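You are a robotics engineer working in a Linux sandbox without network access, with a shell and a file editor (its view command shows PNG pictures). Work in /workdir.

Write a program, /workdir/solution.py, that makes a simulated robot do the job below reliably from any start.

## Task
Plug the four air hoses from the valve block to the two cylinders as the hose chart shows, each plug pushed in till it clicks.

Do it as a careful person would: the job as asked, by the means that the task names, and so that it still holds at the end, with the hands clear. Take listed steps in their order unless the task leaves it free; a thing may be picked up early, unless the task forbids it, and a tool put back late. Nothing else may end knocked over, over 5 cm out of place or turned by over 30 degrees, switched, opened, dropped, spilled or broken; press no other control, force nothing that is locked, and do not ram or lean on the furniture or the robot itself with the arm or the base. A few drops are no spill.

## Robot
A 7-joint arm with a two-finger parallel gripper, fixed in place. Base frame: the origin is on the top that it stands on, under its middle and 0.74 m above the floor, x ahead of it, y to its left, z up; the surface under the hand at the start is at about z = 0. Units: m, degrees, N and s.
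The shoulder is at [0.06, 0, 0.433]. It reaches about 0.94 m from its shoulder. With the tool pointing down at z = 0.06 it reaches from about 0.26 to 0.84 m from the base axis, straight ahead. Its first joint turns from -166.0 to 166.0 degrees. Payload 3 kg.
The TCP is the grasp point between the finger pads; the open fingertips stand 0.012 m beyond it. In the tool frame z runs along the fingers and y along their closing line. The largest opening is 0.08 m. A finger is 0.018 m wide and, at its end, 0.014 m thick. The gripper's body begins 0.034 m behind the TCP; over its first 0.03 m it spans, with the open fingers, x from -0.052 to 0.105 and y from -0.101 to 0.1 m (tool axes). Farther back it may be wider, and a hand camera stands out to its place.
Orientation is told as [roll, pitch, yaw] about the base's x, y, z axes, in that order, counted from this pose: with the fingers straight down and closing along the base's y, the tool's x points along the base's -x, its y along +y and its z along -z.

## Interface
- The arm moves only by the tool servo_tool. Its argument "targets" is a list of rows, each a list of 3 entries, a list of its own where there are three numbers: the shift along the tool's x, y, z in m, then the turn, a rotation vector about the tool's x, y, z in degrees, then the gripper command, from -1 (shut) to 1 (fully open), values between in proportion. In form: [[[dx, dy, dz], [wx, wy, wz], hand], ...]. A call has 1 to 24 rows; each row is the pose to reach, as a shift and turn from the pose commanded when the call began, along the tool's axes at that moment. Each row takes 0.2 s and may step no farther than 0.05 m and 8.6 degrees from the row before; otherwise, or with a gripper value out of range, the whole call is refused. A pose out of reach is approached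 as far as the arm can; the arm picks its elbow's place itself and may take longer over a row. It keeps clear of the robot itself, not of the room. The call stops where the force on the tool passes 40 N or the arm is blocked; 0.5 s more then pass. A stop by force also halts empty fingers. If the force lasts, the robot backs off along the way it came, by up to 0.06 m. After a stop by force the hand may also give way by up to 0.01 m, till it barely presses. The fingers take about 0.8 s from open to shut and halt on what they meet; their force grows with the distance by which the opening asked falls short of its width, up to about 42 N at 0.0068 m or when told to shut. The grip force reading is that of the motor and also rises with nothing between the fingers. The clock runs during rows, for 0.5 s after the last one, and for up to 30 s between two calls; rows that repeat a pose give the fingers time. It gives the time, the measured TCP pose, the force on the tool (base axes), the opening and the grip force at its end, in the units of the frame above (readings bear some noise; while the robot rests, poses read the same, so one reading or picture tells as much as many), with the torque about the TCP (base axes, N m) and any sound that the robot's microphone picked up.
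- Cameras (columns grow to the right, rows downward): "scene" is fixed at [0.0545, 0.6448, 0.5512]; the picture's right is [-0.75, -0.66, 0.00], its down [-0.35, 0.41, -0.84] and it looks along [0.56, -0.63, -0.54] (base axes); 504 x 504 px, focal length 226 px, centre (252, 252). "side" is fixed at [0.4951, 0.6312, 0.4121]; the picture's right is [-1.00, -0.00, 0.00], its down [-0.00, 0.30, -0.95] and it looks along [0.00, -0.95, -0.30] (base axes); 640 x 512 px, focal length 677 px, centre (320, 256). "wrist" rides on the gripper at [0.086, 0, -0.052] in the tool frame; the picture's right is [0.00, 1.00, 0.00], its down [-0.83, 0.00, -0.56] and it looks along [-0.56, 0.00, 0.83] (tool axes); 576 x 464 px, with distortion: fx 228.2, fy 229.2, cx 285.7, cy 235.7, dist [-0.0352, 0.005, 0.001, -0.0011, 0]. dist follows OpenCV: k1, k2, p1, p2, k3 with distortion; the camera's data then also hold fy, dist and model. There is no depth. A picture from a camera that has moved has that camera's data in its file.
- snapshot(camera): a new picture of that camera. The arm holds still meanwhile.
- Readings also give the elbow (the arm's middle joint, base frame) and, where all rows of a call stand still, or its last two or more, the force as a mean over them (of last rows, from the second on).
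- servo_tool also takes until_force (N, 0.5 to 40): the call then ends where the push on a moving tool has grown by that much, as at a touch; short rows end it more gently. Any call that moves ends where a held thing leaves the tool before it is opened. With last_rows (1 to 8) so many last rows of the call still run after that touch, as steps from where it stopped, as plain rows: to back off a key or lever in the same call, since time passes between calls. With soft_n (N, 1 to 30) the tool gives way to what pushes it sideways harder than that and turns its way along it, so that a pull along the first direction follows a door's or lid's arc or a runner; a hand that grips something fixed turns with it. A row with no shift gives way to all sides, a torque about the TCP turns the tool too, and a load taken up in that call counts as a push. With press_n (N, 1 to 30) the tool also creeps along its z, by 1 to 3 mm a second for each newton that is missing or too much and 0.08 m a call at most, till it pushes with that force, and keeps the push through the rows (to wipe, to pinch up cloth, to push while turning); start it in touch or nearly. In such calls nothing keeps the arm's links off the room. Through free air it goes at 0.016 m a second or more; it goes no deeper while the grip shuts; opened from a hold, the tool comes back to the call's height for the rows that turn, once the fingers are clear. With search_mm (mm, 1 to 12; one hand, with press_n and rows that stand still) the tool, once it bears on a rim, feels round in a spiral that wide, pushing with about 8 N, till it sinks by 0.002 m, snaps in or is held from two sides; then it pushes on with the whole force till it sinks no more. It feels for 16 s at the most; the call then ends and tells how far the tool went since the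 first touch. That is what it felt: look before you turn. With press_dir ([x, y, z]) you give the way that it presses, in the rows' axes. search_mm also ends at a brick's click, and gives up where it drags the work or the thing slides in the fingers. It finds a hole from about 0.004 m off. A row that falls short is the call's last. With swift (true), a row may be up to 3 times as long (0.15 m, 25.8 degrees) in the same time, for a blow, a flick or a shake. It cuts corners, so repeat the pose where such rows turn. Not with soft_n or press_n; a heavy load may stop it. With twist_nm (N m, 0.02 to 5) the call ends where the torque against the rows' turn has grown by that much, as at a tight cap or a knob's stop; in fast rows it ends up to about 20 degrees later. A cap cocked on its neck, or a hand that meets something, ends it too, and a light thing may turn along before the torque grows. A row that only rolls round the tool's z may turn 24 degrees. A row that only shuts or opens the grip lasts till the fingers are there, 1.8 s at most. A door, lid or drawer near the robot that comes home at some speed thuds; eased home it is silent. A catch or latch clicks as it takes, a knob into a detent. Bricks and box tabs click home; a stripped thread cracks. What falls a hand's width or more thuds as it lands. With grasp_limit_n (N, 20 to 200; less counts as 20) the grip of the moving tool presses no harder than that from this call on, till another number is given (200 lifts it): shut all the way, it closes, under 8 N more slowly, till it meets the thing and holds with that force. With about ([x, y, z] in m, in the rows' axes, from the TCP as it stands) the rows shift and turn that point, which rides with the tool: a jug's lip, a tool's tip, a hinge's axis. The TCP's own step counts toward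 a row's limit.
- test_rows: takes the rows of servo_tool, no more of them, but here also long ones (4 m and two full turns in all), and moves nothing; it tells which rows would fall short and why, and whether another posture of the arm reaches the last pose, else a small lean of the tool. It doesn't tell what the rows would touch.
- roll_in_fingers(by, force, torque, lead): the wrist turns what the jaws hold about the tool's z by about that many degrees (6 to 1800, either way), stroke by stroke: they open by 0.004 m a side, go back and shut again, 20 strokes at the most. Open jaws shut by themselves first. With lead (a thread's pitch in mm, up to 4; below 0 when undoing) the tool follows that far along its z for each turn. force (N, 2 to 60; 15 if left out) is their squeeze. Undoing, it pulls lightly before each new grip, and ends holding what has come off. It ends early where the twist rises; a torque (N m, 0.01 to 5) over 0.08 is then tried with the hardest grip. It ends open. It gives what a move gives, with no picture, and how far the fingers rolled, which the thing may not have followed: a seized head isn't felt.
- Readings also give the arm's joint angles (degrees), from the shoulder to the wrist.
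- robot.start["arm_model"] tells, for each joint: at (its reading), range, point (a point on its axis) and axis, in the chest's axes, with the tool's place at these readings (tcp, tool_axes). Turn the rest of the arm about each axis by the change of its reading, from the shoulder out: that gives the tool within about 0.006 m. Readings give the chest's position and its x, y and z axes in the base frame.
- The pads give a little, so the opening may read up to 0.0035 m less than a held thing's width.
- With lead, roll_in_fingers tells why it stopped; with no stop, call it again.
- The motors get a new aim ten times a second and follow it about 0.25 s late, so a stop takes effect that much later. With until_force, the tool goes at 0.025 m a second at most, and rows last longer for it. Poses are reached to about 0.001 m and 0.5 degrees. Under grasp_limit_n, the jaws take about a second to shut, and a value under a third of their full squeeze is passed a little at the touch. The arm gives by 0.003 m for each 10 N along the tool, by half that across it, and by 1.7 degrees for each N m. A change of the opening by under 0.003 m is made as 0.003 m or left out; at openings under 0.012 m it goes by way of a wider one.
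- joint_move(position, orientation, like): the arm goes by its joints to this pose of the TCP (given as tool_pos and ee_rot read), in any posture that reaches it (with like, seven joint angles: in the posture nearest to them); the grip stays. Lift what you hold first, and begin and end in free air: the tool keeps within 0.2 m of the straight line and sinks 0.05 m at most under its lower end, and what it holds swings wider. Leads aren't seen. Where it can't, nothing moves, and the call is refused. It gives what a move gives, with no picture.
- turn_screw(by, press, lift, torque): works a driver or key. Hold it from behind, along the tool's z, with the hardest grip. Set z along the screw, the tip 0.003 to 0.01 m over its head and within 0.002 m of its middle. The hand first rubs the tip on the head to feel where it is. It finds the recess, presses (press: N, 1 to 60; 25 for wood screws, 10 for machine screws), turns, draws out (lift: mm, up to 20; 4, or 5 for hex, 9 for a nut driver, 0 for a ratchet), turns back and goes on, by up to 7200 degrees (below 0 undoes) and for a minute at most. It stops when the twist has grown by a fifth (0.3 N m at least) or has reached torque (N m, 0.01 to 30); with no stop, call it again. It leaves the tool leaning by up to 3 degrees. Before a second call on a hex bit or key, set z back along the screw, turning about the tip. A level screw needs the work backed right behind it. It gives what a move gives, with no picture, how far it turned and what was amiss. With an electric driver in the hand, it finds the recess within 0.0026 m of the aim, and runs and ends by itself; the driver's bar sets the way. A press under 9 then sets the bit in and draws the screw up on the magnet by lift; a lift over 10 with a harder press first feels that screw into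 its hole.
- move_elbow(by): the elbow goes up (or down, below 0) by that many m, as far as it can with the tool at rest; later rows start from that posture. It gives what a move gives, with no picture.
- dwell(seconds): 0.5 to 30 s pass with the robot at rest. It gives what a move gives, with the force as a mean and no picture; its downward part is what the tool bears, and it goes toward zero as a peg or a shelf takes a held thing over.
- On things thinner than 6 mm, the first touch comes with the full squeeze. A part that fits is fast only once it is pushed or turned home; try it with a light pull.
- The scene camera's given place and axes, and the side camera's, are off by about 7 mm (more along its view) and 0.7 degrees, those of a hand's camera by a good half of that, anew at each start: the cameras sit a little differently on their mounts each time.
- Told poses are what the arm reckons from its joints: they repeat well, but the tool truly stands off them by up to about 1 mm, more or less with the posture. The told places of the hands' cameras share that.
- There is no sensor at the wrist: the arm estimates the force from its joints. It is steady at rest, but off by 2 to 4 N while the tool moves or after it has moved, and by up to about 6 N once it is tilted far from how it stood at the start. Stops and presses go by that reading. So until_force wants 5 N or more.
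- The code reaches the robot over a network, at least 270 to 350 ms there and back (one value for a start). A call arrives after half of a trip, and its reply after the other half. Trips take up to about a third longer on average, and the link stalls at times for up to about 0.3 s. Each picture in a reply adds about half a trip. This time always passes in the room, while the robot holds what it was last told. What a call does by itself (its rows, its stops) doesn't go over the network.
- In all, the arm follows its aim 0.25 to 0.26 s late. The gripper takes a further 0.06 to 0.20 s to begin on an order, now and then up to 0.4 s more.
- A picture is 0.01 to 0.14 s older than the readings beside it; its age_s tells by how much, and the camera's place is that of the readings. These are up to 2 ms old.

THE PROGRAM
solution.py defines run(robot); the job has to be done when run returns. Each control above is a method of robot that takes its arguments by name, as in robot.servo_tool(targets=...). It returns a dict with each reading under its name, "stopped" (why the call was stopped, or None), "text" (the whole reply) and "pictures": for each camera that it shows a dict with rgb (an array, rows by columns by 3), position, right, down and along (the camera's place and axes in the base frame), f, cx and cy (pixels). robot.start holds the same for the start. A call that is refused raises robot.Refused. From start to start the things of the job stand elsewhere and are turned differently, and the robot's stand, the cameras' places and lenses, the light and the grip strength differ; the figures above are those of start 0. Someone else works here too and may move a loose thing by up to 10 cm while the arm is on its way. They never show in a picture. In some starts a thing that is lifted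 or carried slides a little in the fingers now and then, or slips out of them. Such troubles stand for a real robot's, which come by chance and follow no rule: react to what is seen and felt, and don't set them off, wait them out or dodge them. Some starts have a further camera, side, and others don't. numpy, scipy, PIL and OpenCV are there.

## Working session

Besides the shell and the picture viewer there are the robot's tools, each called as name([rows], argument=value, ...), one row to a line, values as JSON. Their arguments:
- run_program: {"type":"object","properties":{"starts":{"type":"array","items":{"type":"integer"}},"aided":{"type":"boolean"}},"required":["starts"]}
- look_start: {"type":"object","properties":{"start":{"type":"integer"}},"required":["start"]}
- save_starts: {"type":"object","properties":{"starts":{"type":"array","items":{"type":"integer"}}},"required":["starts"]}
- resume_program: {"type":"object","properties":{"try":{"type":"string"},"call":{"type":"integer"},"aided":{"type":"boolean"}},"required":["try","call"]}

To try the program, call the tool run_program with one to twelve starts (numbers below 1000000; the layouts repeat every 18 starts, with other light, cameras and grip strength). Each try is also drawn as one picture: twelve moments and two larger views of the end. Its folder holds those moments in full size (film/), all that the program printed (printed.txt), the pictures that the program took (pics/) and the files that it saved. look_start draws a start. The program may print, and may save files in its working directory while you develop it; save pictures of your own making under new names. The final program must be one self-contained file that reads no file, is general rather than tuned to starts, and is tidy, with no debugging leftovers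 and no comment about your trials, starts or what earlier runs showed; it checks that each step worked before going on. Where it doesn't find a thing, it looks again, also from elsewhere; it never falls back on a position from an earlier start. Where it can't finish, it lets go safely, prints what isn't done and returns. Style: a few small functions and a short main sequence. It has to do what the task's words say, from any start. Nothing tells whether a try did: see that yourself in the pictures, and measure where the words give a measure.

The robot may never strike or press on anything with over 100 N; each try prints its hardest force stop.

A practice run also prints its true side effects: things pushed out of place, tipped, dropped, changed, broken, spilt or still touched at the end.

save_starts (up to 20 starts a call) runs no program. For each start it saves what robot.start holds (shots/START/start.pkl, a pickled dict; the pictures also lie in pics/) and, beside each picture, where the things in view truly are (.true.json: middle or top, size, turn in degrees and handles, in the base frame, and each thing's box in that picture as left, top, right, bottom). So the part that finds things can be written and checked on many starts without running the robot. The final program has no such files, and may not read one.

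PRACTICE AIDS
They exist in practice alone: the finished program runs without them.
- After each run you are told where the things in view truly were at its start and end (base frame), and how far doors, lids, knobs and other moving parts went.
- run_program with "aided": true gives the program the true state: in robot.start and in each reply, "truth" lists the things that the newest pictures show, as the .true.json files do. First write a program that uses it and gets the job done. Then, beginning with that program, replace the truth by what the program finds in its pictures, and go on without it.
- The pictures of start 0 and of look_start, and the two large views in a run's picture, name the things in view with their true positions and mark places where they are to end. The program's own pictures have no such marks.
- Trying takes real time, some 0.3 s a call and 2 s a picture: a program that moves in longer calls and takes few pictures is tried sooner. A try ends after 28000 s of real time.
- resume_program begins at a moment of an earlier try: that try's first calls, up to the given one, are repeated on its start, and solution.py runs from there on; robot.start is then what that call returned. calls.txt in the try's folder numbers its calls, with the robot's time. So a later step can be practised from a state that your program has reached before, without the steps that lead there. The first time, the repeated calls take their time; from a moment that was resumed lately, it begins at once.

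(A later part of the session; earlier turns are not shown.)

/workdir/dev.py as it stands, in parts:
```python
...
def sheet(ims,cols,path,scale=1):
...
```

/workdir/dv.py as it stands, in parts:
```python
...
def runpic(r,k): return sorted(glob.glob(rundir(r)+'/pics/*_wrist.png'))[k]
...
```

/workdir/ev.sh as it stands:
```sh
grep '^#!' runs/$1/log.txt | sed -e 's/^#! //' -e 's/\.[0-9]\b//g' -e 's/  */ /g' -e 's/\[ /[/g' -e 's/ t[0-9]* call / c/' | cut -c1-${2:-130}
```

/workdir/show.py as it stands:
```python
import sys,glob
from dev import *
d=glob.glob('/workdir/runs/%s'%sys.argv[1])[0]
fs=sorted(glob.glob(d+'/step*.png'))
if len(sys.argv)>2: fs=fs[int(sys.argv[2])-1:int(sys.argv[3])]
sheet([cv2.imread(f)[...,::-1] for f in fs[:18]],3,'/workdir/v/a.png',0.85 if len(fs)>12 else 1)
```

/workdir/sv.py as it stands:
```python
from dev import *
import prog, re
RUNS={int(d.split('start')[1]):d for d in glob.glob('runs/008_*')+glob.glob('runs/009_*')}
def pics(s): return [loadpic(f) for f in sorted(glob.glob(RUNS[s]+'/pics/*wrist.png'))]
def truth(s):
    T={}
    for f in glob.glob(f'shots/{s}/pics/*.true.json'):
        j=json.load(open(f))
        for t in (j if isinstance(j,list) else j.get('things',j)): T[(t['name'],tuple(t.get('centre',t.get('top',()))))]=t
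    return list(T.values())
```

View /workdir/v/a.png

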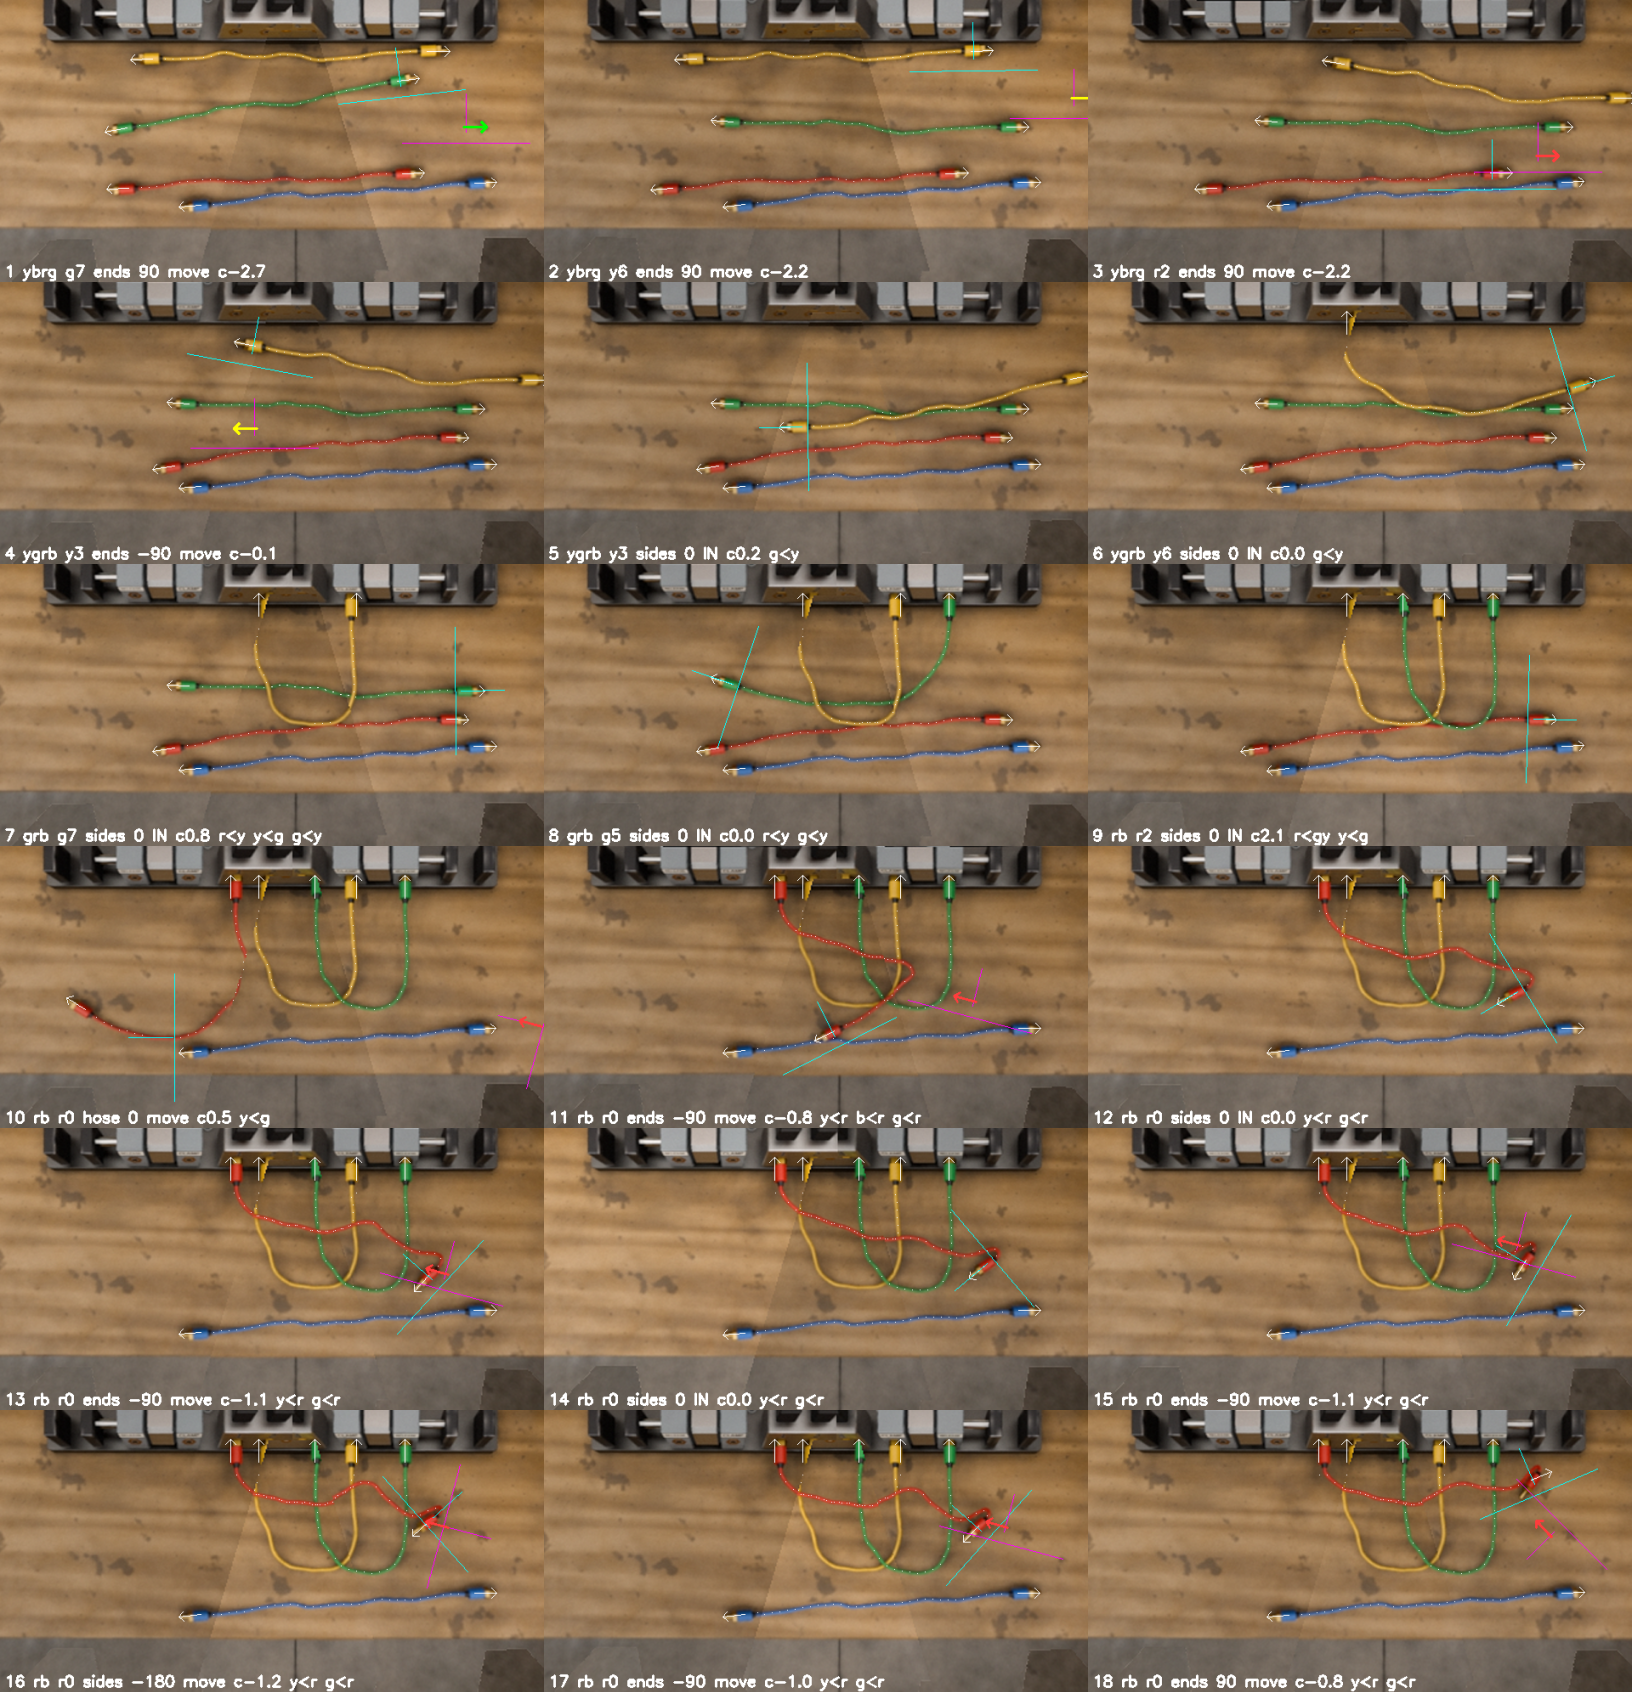

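```bash
cd /workdir && bash ev.sh 012_start6 | grep -v 'STOP.*force on the tool changed' ; python3 show.py 012_start6 1 12; grep -h '## press' runs/012_*/log.txt | cut -c10-60 | awk '{printf "%s; ", $0}' | sed 's/  */ /g; s/it sank[^;]*/S/g'
```

```text
1 c24 rR rR ym yS bR bR gR gm | y3 ends -90 [17 -200 8 272 0] -> [180 -250 8 285 0]
2 c44 rR rR yR ym bR bR gR gm | b4 sides 0 [156 152 8 109 0] -> IN
3 c66 rm rR yR ym bR bH gR gm | b1 sides 0 [248 -279 8 273 0] -> IN
4 c88 rR rR yR ym bH bH gR gm | g7 ends 90 [61 128 8 100 0] -> [165 200 8 90 0]
5 c108 rR rR yR ym bH bH gR gR | y6 ends 90 [24 151 8 108 0] -> [165 300 8 90 0]
6 c128 rR rR yR yR bH bH gR gm | y3 sides 0 [156 -131 8 268 0] -> IN
7 c150 rR rR yH yR bH bH gR gR | y6 sides 0 [173 304 9 111 4] -> IN
8 c172 rR rR yH yH bH bH gR gR | g7 sides 0 [164 199 8 89 0] -> IN
 push failed
9 c207 rR rR yH yH bH bH gR gR | g7 sides 0 [165 201 8 100 0] -> IN
 push failed
10 c242 rR rR yH yH bH bH gR gR | g7 sides 0 [162 202 8 125 0] -> IN
 push failed
11 c277 rR rR yH yH bH bH gR gm | g5 sides 0 [163 -154 8 233 0] -> [165 -275 8 270 0]
12 c297 rR rR yH yH bH bH gR gR | g7 sides 0 [173 156 8 92 0] -> IN
 push failed
13 c332 rm rR yH yH bH bH gR gR | g7 sides 0 [171 160 8 123 0] -> IN
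 push failed
14 c367 rR rR yH yH bH bH gR gR | g7 sides 0 [171 161 8 138 0] -> IN
 push failed
15 c402 rR rR yH yH bH bH gR gm | g7 ends 90 [168 159 8 144 0] -> [165 275 8 90 0]
16 c422 rR rR yH yH bH bH gR gR | g7 sides 0 [163 273 8 97 0] -> IN
 push failed
 STOP [163 273 16 98 15] [164. 273. 22.] in row 4: the force on the tool passed its limit at 
17 c457 rR rR yH yH bH bH gR gR | g7 sides 0 [165 279 8 107 0] -> IN
 push failed
18 c498 rm rR yS yH gS gR | g5 hose 0 [202 202 3 307 0] -> [260 -138 3 285 0]
 take failed
 STOP [206 174 250 180 18] [203. 191. 175.] in row 11: the arm was blocked (arm near the robot's
19 c515 rm rR yR yH bR bR gm gR | y3 sides 0 [20 -22 39 179 -2] -> IN
 HEARD pop [46 -22 47 180 15]
20 c535 rm rR yH yH bR bR gm gR | g5 ends -90 [191 -131 8 255 0] -> [165 -200 8 270 0]
21 c555 rR rR yH yH bR bR gR gR | b4 sides 0 [19 22 39 180 5] -> IN
 HEARD pop [46 22 46 180 15]
22 c575 rR rR yH yH bR bH gR gm | b1 sides 0 [19 -132 38 180 -2] -> IN
 HEARD pop [46 -132 47 180 15]
23 c595 rm rR yH yH bH bH gm gR | g7 sides 0 [172 225 8 97 0] -> [165 300 8 90 0]
24 c615 rm rR yH yH bH bH gm gR | g5 ends -270 [192 -127 8 268 0] -> [240 -250 8 270 0]
 STOP [184 -130 22 -3 30] [183. -131. 22.] in row 1: the force on the tool passed its limit at 
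25 c637 rm rR yH yH bH bH gR gm | g5 sides 0 [241 -249 8 274 0] -> [150 -300 8 270 0]
26 c657 rR rR yH yH bH bH gR gm | g7 ends 90 [191 123 8 91 0] -> [195 150 8 90 0]
steps 26 calls 679 real 2092 s
[-16.6 0.3 0.7] snap w17.2 S; [-17.4 0.1 0.1] snap w17.2 S; [-17.6 0.2 0.2] snap w17.0 S; [-17.1 -0. 0.9] snap w17.0 S; [-16.7 -0. 0.3] snap w17.0 S; [-18. 0.4 0.2] snap w17.0 S; [-16.8 0.3 -0.4] snap w15.1 S; [-18.7 -1.4 0.2] snap w17.4 S; [-19.1 -1.4 -0.3] snap w17.4 S; [-17.8 -2.1 0.8] snap w15.1 S; [-18.7 -1.7 0.1] snap w17.4 S; [-4.9 -3. -3.1] None w15.1 ; [-3.7 0.6 5.8] None w15.1 ; [-18.4 -1.8 6.2] snap w15.1 S; [-23.5 -2.9 5.5] None w15.3 S; [-22.9 -2. 7.8] None w15.3 ; [-23.3 5.8 1.6] None w15.3 ; [-19.5 0.4 0.1] snap w17.2 S; [-19.4 0.8 0.1] snap w17.0 S; [-18.1 0.6 3.2] snap w15.0 S; [-19.5 0.6 -0.2] snap w17.3 S; [-13. 1.1 0.7] None w17.2 S; [-9.4 1.2 -3.9] None w17.3 S; [-13.4 1.3 6.5] None w17.2 S; [-12. 0.7 0.6] None w17.0 S; [-12.7 0.6 -4.2] None w15.1 S; [-6. 1.6 6.5] None w15.0 ; [-12. 1.1 0.4] None w17.3 S; [-12.5 1. -4.7] None w17.2 S; [-13.4 1.4 4.4] None w15.2 S; [-12.7 1. 0.3] None w17.3 S; [-12.2 0.9 -5.9] None w17.2 S; [-9.6 1.1 3.4] None w17.0 S; [-12.6 1. 0.6] None w17.2 S; [-12.5 0.7 -5. ] None w17.2 S; [-13.3 1.5 6.9] None w17.0 ; [-12.5 0.8 0.8] None w17.3 S; [-8.2 1.7 -0.6] None w17.2 S; [-3.1 5.3 -0.4] None w17.2 ; [-14.4 1.1 -0.5] None w17.0 S; [-12.5 0.7 -2.8] None w14.9 S; [-4.2 1.3 0.7] None w14.9 S; [-3.5 -4.2 -2.8] None w15.1 ; [-3.5 5.8 -0.3] None w15.1 ; [-13.6 0.7 6.5] None w15.1 ; [-15.9 0.5 -1.7] snap w15.2 S; [-20.2 0.9 -4.3] snap w16.9 S; [-18.8 0.9 0.8] snap w15.2 S; [-19.8 0.7 0.3] snap w17.3 S; [-19.1 1.2 0.5] snap w17.1 S; [-19.5 1. -0.1] snap w17.3 S; [-19.5 0.7 0.3] snap w17.3 S; [-19.4 0.6 -0.2] snap w16.3 S; [-19.5 0.8 -0.1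] snap w17.3 S; [-19. 1.2 -0.7] snap w15.4 S; [-17.3 1.1 -0.8] snap w15.4 S; 
```

View /workdir/v/a.png

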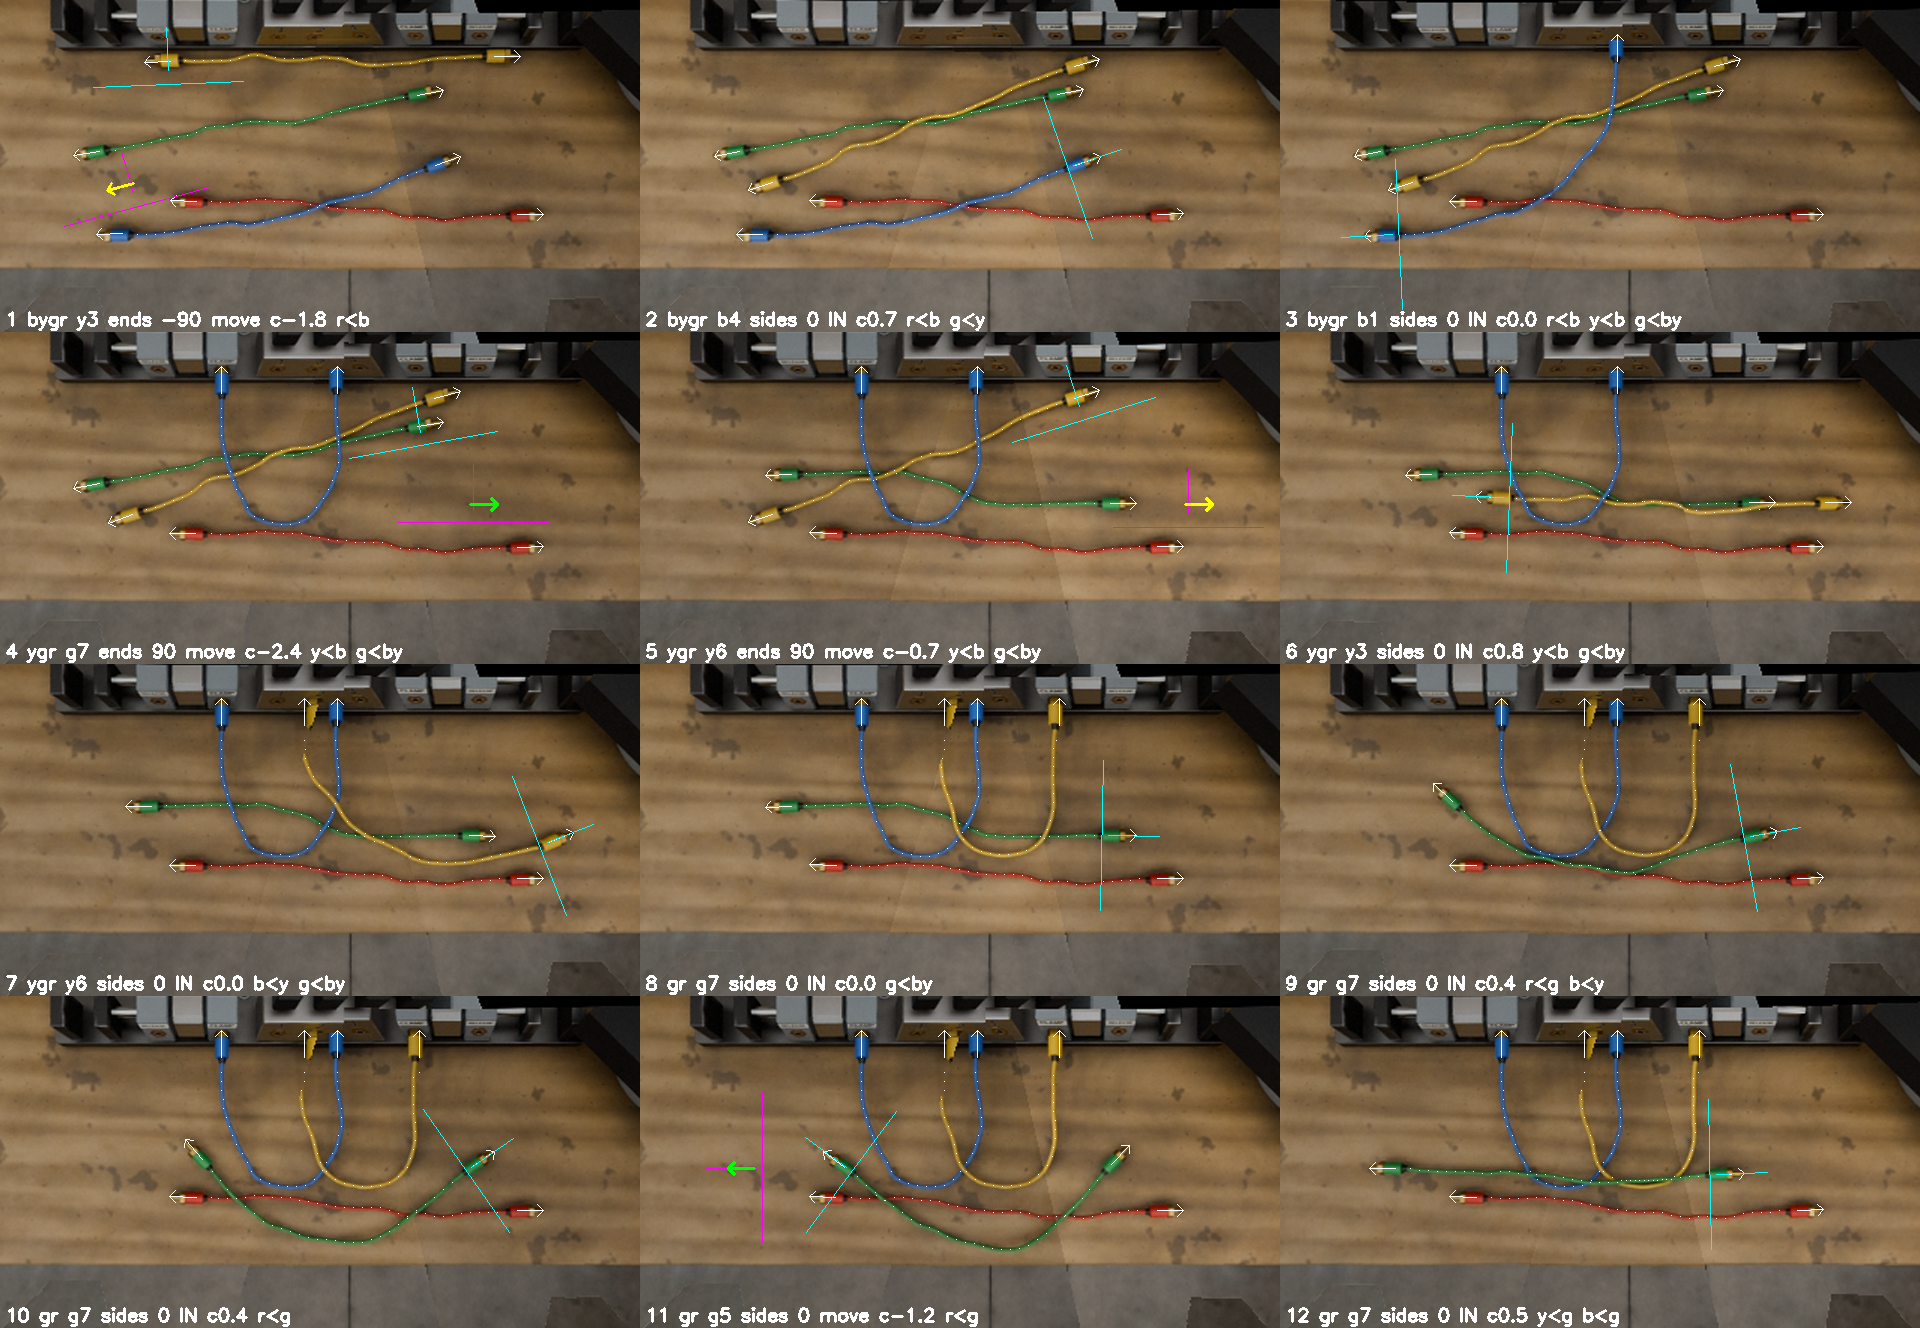

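```bash
cd /workdir && awk '/^#! 8 t/,/^#! 9 t/' runs/012_start6/log.txt | cut -c1-200 | tail -28 | head -19; grep -n "blocked\|limit" runs/012_start6/log.txt runs/012_start3/log.txt | grep -v '#!' | grep -v grasp_limit | cut -c1-220; python3 - <<'EOF'
from dv import *
import re
L=open('runs/012_start6/log.txt').read()
ks=[int(k) for k in re.findall(r'inhand pic (\d+)',L)]
ims=[cv2.imread(runpic('012_start6',k))[...,::-1] for k in (ks[2],ks[3],ks[4],ks[5],ks[6],ks[7])]
sheet(ims,3,'v/a.png')
EOF
```

```text
## press [-13.    1.1   0.7] None w17.2  it sank and bears again, or is held from two sides; 
  t318 [  46.5  207.5  54.4  180  15] e [ 0.3 -0.3 -0. ] F [1. 0. 0.] w17.3 q [-19, 37, -1, 166, 39, -21, -101] s0.1   
  t319 [  36.5  207.5  54.4  180  15] e [ 0.1  0.5 -0.5] F [ 0. -0. -0.] w17.3 q [-22, 37, -1, 167, 36, -23, -101] s0.0   
  pic 55 call 189
## inhand pic 55 err al -1.3 ac 0.6 z -6.6 h -2 p 5
  t326 [  36.5  207.5  54.4  180  15] e [-9.4  1.2 -3.9] F [ 2.  0. -0.] w17.3 q [-26, 38, -1, 167, 31, -24, -101] s0.0 {'press_n': 30, 'search_mm': 8} stopped in row 3: it sank and bears again, or is
## press [-9.4  1.2 -3.9] None w17.3  it sank and bears again, or is held from two sides; 
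  t327 [  46.5  207.5  40.4  180  15] e [0.1 0.  0.4] F [1. 0. 0.] w17.2 q [-21, 40, 0, 165, 35, -24, -98] s0.0   
  t329 [  36.5  207.5  40.4  180  15] e [-0.6 -0.  -0.1] F [ 1. -0. -2.] w17.2 q [-22, 41, -2, 165, 34, -24, -99] s0.0   
  pic 56 call 193
## inhand pic 56 err al -0.6 ac -0.4 z 7.0 h 0 p 0
  t347 [  36.5  207.5  40.4  180  15] e [-13.4   1.3   6.5] F [ 2. -0. -0.] w17.2 q [-24, 39, -4, 167, 29, -24, -99] s0.0 {'press_n': 30, 'search_mm': 8} stopped in row 3: it sank and bears again, or 
## press [-13.4   1.3   6.5] None w17.2  it sank and bears again, or is held from two sides; 
  t349 [  76.5  207.5  47.4  180  15] e [ 0.4  0.8 -0.1] F [ 1. -1.  0.] w17.2 q [-12, 38, -2, 165, 38, -18, -94] s0.0   
#!     push failed
  t350 [  76.5  207.5  78.0  180  15] e [0.2 0.  0.4] F [ 0. -1. -2.] w17.2 q [-4, 30, -8, 168, 41, -12, -96] s0.4   
  t355 [ 164.6  199.0  78.0   87  15] e [0. 0. 0.] F [-0. -1.  0.] w17.2 q [24, 30, -31, 155, 69, 27, -27] s0.5   
  t356 [ 164.6  199.0  36.2   87  15] e [ 0.1 -0.  -0.4] F [ 1. -1.  0.] w17.2 q [20, 39, -25, 150, 80, 27, -35] s0.1   
  t358 [ 164.6  199.0  16.2   87  15] e [-0.   0.5  0.2] F [ 0.  0. -0.] w17.2 q [18, 43, -23, 147, 83, 27, -38] s0.0 {'until_force': 10}  
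runs/012_start6/log.txt:543:  t884 [ 163.8  273.5  16.2   98  15] e [ 0.1 -0.2  5.7] F [-0. -0. -1.] w14.9 q [34, 43, -25, 154, 98, 29, -51] s0.0 {'until_force': 10} stopped in row 4: the force on the tool passed its lim
runs/012_start6/log.txt:617:  t1021 [ 206.1  174.7 250.0  180  18] e [ -2.7  16.1 -75.1] F [0. 1. 1.] w79.8 q [117, -3, -141, 167, -70, 10, -67] s0.6  stopped in row 11: the arm was blocked (arm near the robot's 
runs/012_start3/log.txt:507:  t816 [ 232.1  127.6  78.0   93  15] e [-17.4 -92.9  -2.7] F [-2. -7.  1.] w15.1 q [108, -56, -129, 122, -65, 54, 37] s0.0  stopped in row 20: the force on the tool passed its limit at 
```

View /workdir/v/a.png

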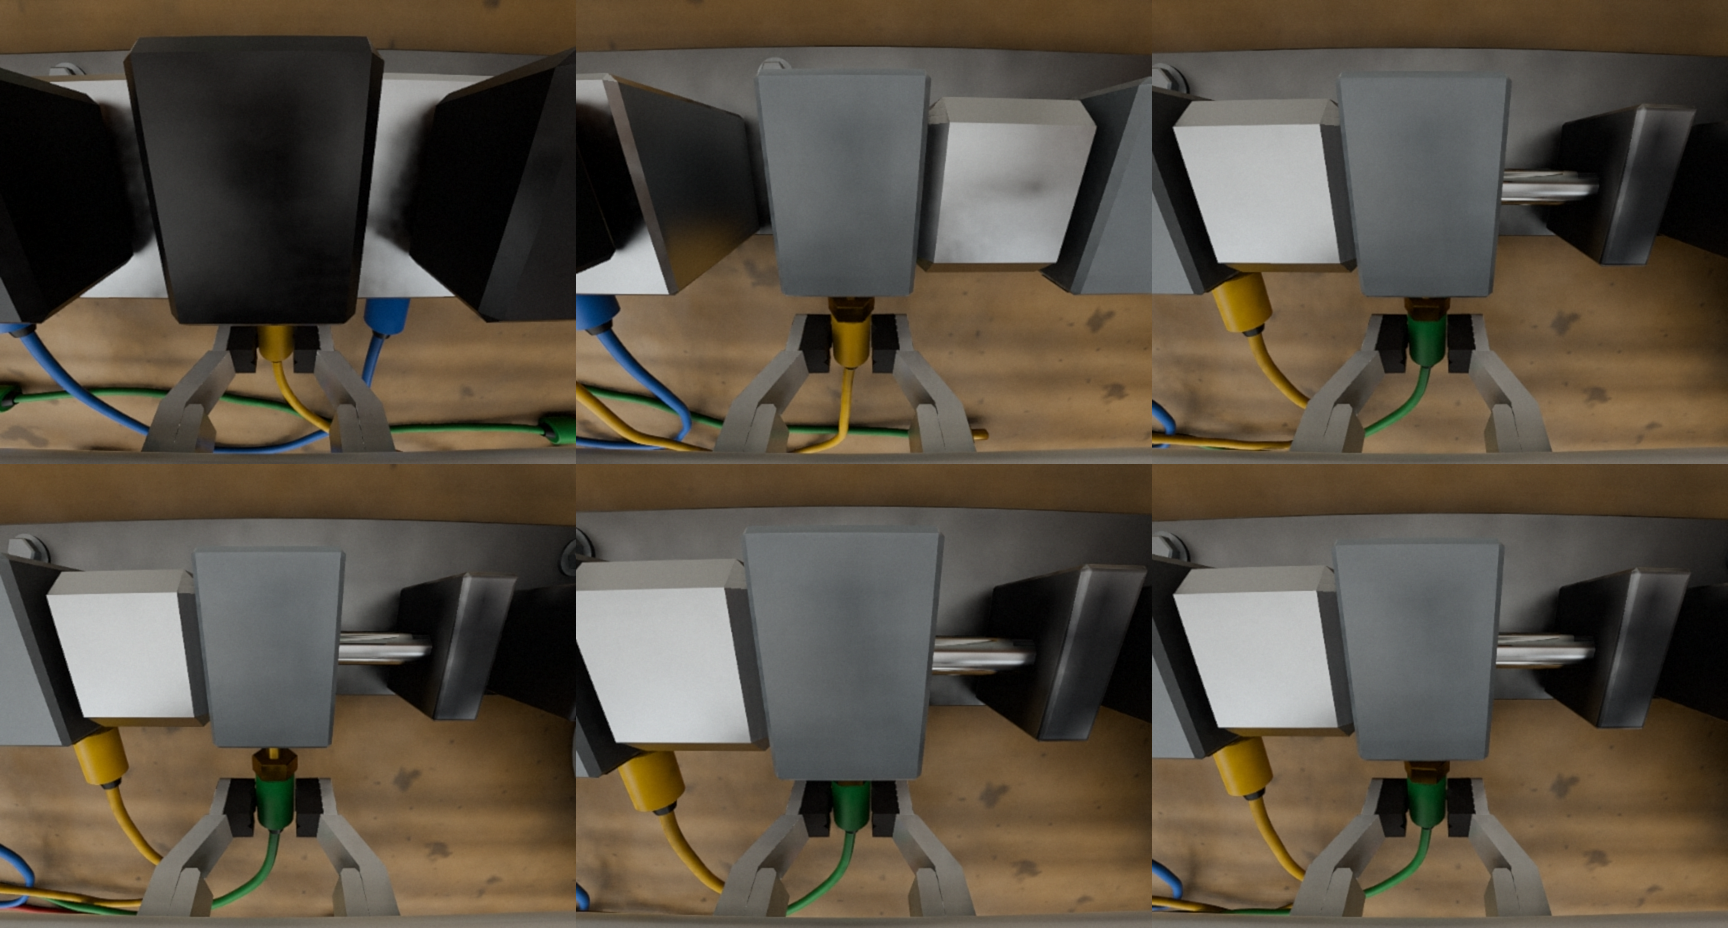

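```bash
cd /workdir && python3 - <<'EOF'
import re,numpy as np
for r in ('012_start6','012_start3','012_start8'):
    rows=[]
    for l in open(f'runs/{r}/log.txt'):
        m=re.match(r'  t(\d+) \[(.*?)\] e .* q \[(.*?)\]',l)
        if m: rows.append((int(m[1]),[float(a) for a in m[2].split()],[int(a) for a in m[3].split(',')]))
    print(r,[q[2] for t,p,q in rows if abs(p[0]-240)<1 and abs(p[1]-30)<1 and p[2]==250])
    big=sorted(range(1,len(rows)),key=lambda k:-abs(rows[k][2][2]-rows[k-1][2][2])*(abs(rows[k-1][2][2])<50))[:4]
    for k in big: print('   ',[round(a) for a in rows[k-1][1]],rows[k-1][2],'->',[round(a) for a in rows[k][1]],rows[k][2])
EOF
bash ev.sh 012_start3 | grep -v 'STOP.*force on the tool changed' ; python3 show.py 012_start3 1 18
```

```text
012_start6 [-18, -11, -12, -14, -9, -11, -12, -56, -62, -63, -64, -53, -52, -62, -63, -63, -115, -144, -137, -112, -63, -61, -59, -64, -72, -60, -112]
    [165, 298, 76, 90, 15] [26, 26, -18, 164, 91, 20, -38] -> [206, 175, 250, 180, 18] [113, 24, -116, 162, 12, 41, -62]
    [164, 273, 82, 98, 15] [38, 28, -31, 163, 82, 25, -39] -> [206, 175, 250, 180, 18] [114, 22, -118, 162, 9, 41, -60]
    [163, 202, 79, 126, 15] [29, 30, -30, 157, 57, 20, -48] -> [206, 175, 250, 180, 18] [114, 24, -116, 162, 11, 41, -61]
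    [172, 161, 76, 138, 15] [25, 32, -30, 152, 45, 20, -52] -> [206, 175, 250, 180, 18] [113, 24, -116, 162, 11, 41, -61]
012_start3 [-21, -11, -10, -42, -48, -39, -24, -26, -25, -12, -20, -28, -36, -48, -57, -61, -120, -107, -111, -108, -105, -109, -111, -116, -114, -114, -108]
    [192, 354, 81, 180, 35] [76, 33, -36, 158, 28, 34, -36] -> [190, 200, 250, 180, 18] [123, 21, -120, 161, 8, 43, -52]
    [232, 30, 83, 195, 30] [38, 50, -41, 127, 10, 30, -66] -> [190, 200, 250, 180, 18] [118, 24, -114, 161, 13, 44, -56]
    [190, 200, 250, 180, 18] [31, -14, -36, 160, -30, 48, -25] -> [286, -36, 115, 304, 15] [-28, 37, 8, 126, -36, 3, -155]
    [190, 200, 250, 180, 18] [42, -16, -47, 160, -33, 49, -22] -> [251, -20, 113, 270, 5] [-11, 33, -5, 129, 0, 14, -150]
012_start8 [-6, -8, -9, -10, -9, -52, -52, -43, -55, -54, -124, -120, -123, -116, -115, -117, -114, -114, -114, -115, -114, -118]
    [17, 133, 108, 180, 13] [0, 27, -30, 155, 12, 5, -85] -> [190, 200, 250, 180, 18] [102, 18, -106, 155, 6, 42, -56]
    [232, 388, 78, 88, 15] [-1, 26, 23, 160, 69, 4, -1] -> [80, 208, 78, 180, 15] [10, 29, -28, 161, -6, 0, -55]
    [223, 338, 74, 75, 5] [-15, 31, 30, 162, 52, -13, 20] -> [190, 200, 250, 180, 18] [0, -5, -8, 154, -21, 44, -36]
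    [88, 154, 45, 144, 5] [-21, 35, -5, 151, 4, -1, -38] -> [223, 338, 45, 75, 5] [-17, 40, 30, 159, 50, -18, 19]
1 c24 rm rR yR ym bR bR gm gS | y6 ends 90 [86 175 8 111 0] -> [180 250 8 90 0]
2 c44 rm rR yR yR bR bR gm gS | g5 ends -90 [39 -148 8 269 0] -> [180 -175 8 285 0]
3 c64 rm rR yR yR bR bR gm gm | y6 sides 0 [179 249 8 90 0] -> IN
4 c86 rm rR yR yH bR bR gm gm | y3 sides 0 [134 -173 8 269 0] -> IN
5 c108 rR rR yH yH bR bR gm gS | g5 hose 0 [216 -104 3 270 0] -> [170 -188 3 285 0]
6 c128 rR rR yH yH bR bR gm gm | r0 sides 0 [297 -116 8 304 0] -> IN
7 c150 rH rS yH yH bR bR gm gm | b4 sides 0 [243 148 8 90 0] -> IN
8 c172 rH rS yH yH bR bH gm gm | b1 sides 0 [264 -293 8 288 0] -> IN
9 c202 rH rS yH yH bH bH gm gm | g7 ends 90 [70 191 8 109 0] -> [180 225 8 90 0]
10 c222 rH rS yH yH bH bH gm gm | g7 ends 90 [178 223 8 86 0] -> [180 275 8 90 0]
11 c242 rH rm yH yH bH bH gR gR | r2 sides 0 [161 145 8 93 0] -> [225 125 8 105 0]
 take failed
12 c257 rH rS yH yH bH bH gm gm | r2 ends 90 [160 145 8 94 0] -> [225 125 8 105 0]
13 c277 rH rm yH yH bH bH gm gm | r2 ends 90 [213 130 8 72 0] -> [225 25 8 105 0]
14 c297 rH rm yH yH bH bH gS gm | r2 ends 90 [225 70 8 98 0] -> [225 0 8 105 0]
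15 c317 rH rm yH yH bH bH gm gm | r2 ends 90 [221 70 8 114 0] -> [225 25 8 105 0]
16 c337 rH rS yH yH bH bH gm gm | g7 ends 90 [198 242 8 86 0] -> [180 350 8 90 0]
17 c357 rH rS yH yH bH bH gm gm | g5 ends -90 [107 -68 8 237 0] -> [180 -250 8 285 0]
18 c377 rH rS yH yH bH bH gm gm | g7 ends 90 [178 180 8 84 0] -> [180 250 8 90 0]
19 c397 rH rm yH yH bH bH gm gm | r2 hose 0 [214 88 3 84 0] -> [234 88 3 105 0]
20 c417 rH rR yH yH bH bH gR gm | r2 sides 0 [230 127 10 94 -6] -> IN
 push failed
 STOP [232 127 78 93 15] [215. 35. 75.] in row 20: the force on the tool passed its limit at
 carry failed w 15
21 c458 rR rR yH yH bH bH gm gm | g5 ends -270 [182 -203 7 272 0] -> [165 -250 8 270 0]
22 c479 rS rR yH yH bH bH gm gm | g5 ends -270 [164 -246 8 271 0] -> [195 -275 8 270 0]
23 c501 rS rR yH yH bH bH gm gm | g7 ends 90 [166 154 8 82 0] -> [165 200 8 90 0]
24 c521 rS rR yH yH bH bH gm gm | g7 ends 90 [165 199 8 87 0] -> [165 250 8 90 0]
25 c541 rR rR yH yH bH bH gm gm | g5 ends -270 [190 -178 8 276 0] -> [165 -275 8 270 0]
26 c563 rS rR yH yH bH bH gm gR | g7 sides 0 [163 157 8 87 0] -> [165 200 8 90 0]
steps 26 calls 585 real 1780 s
```

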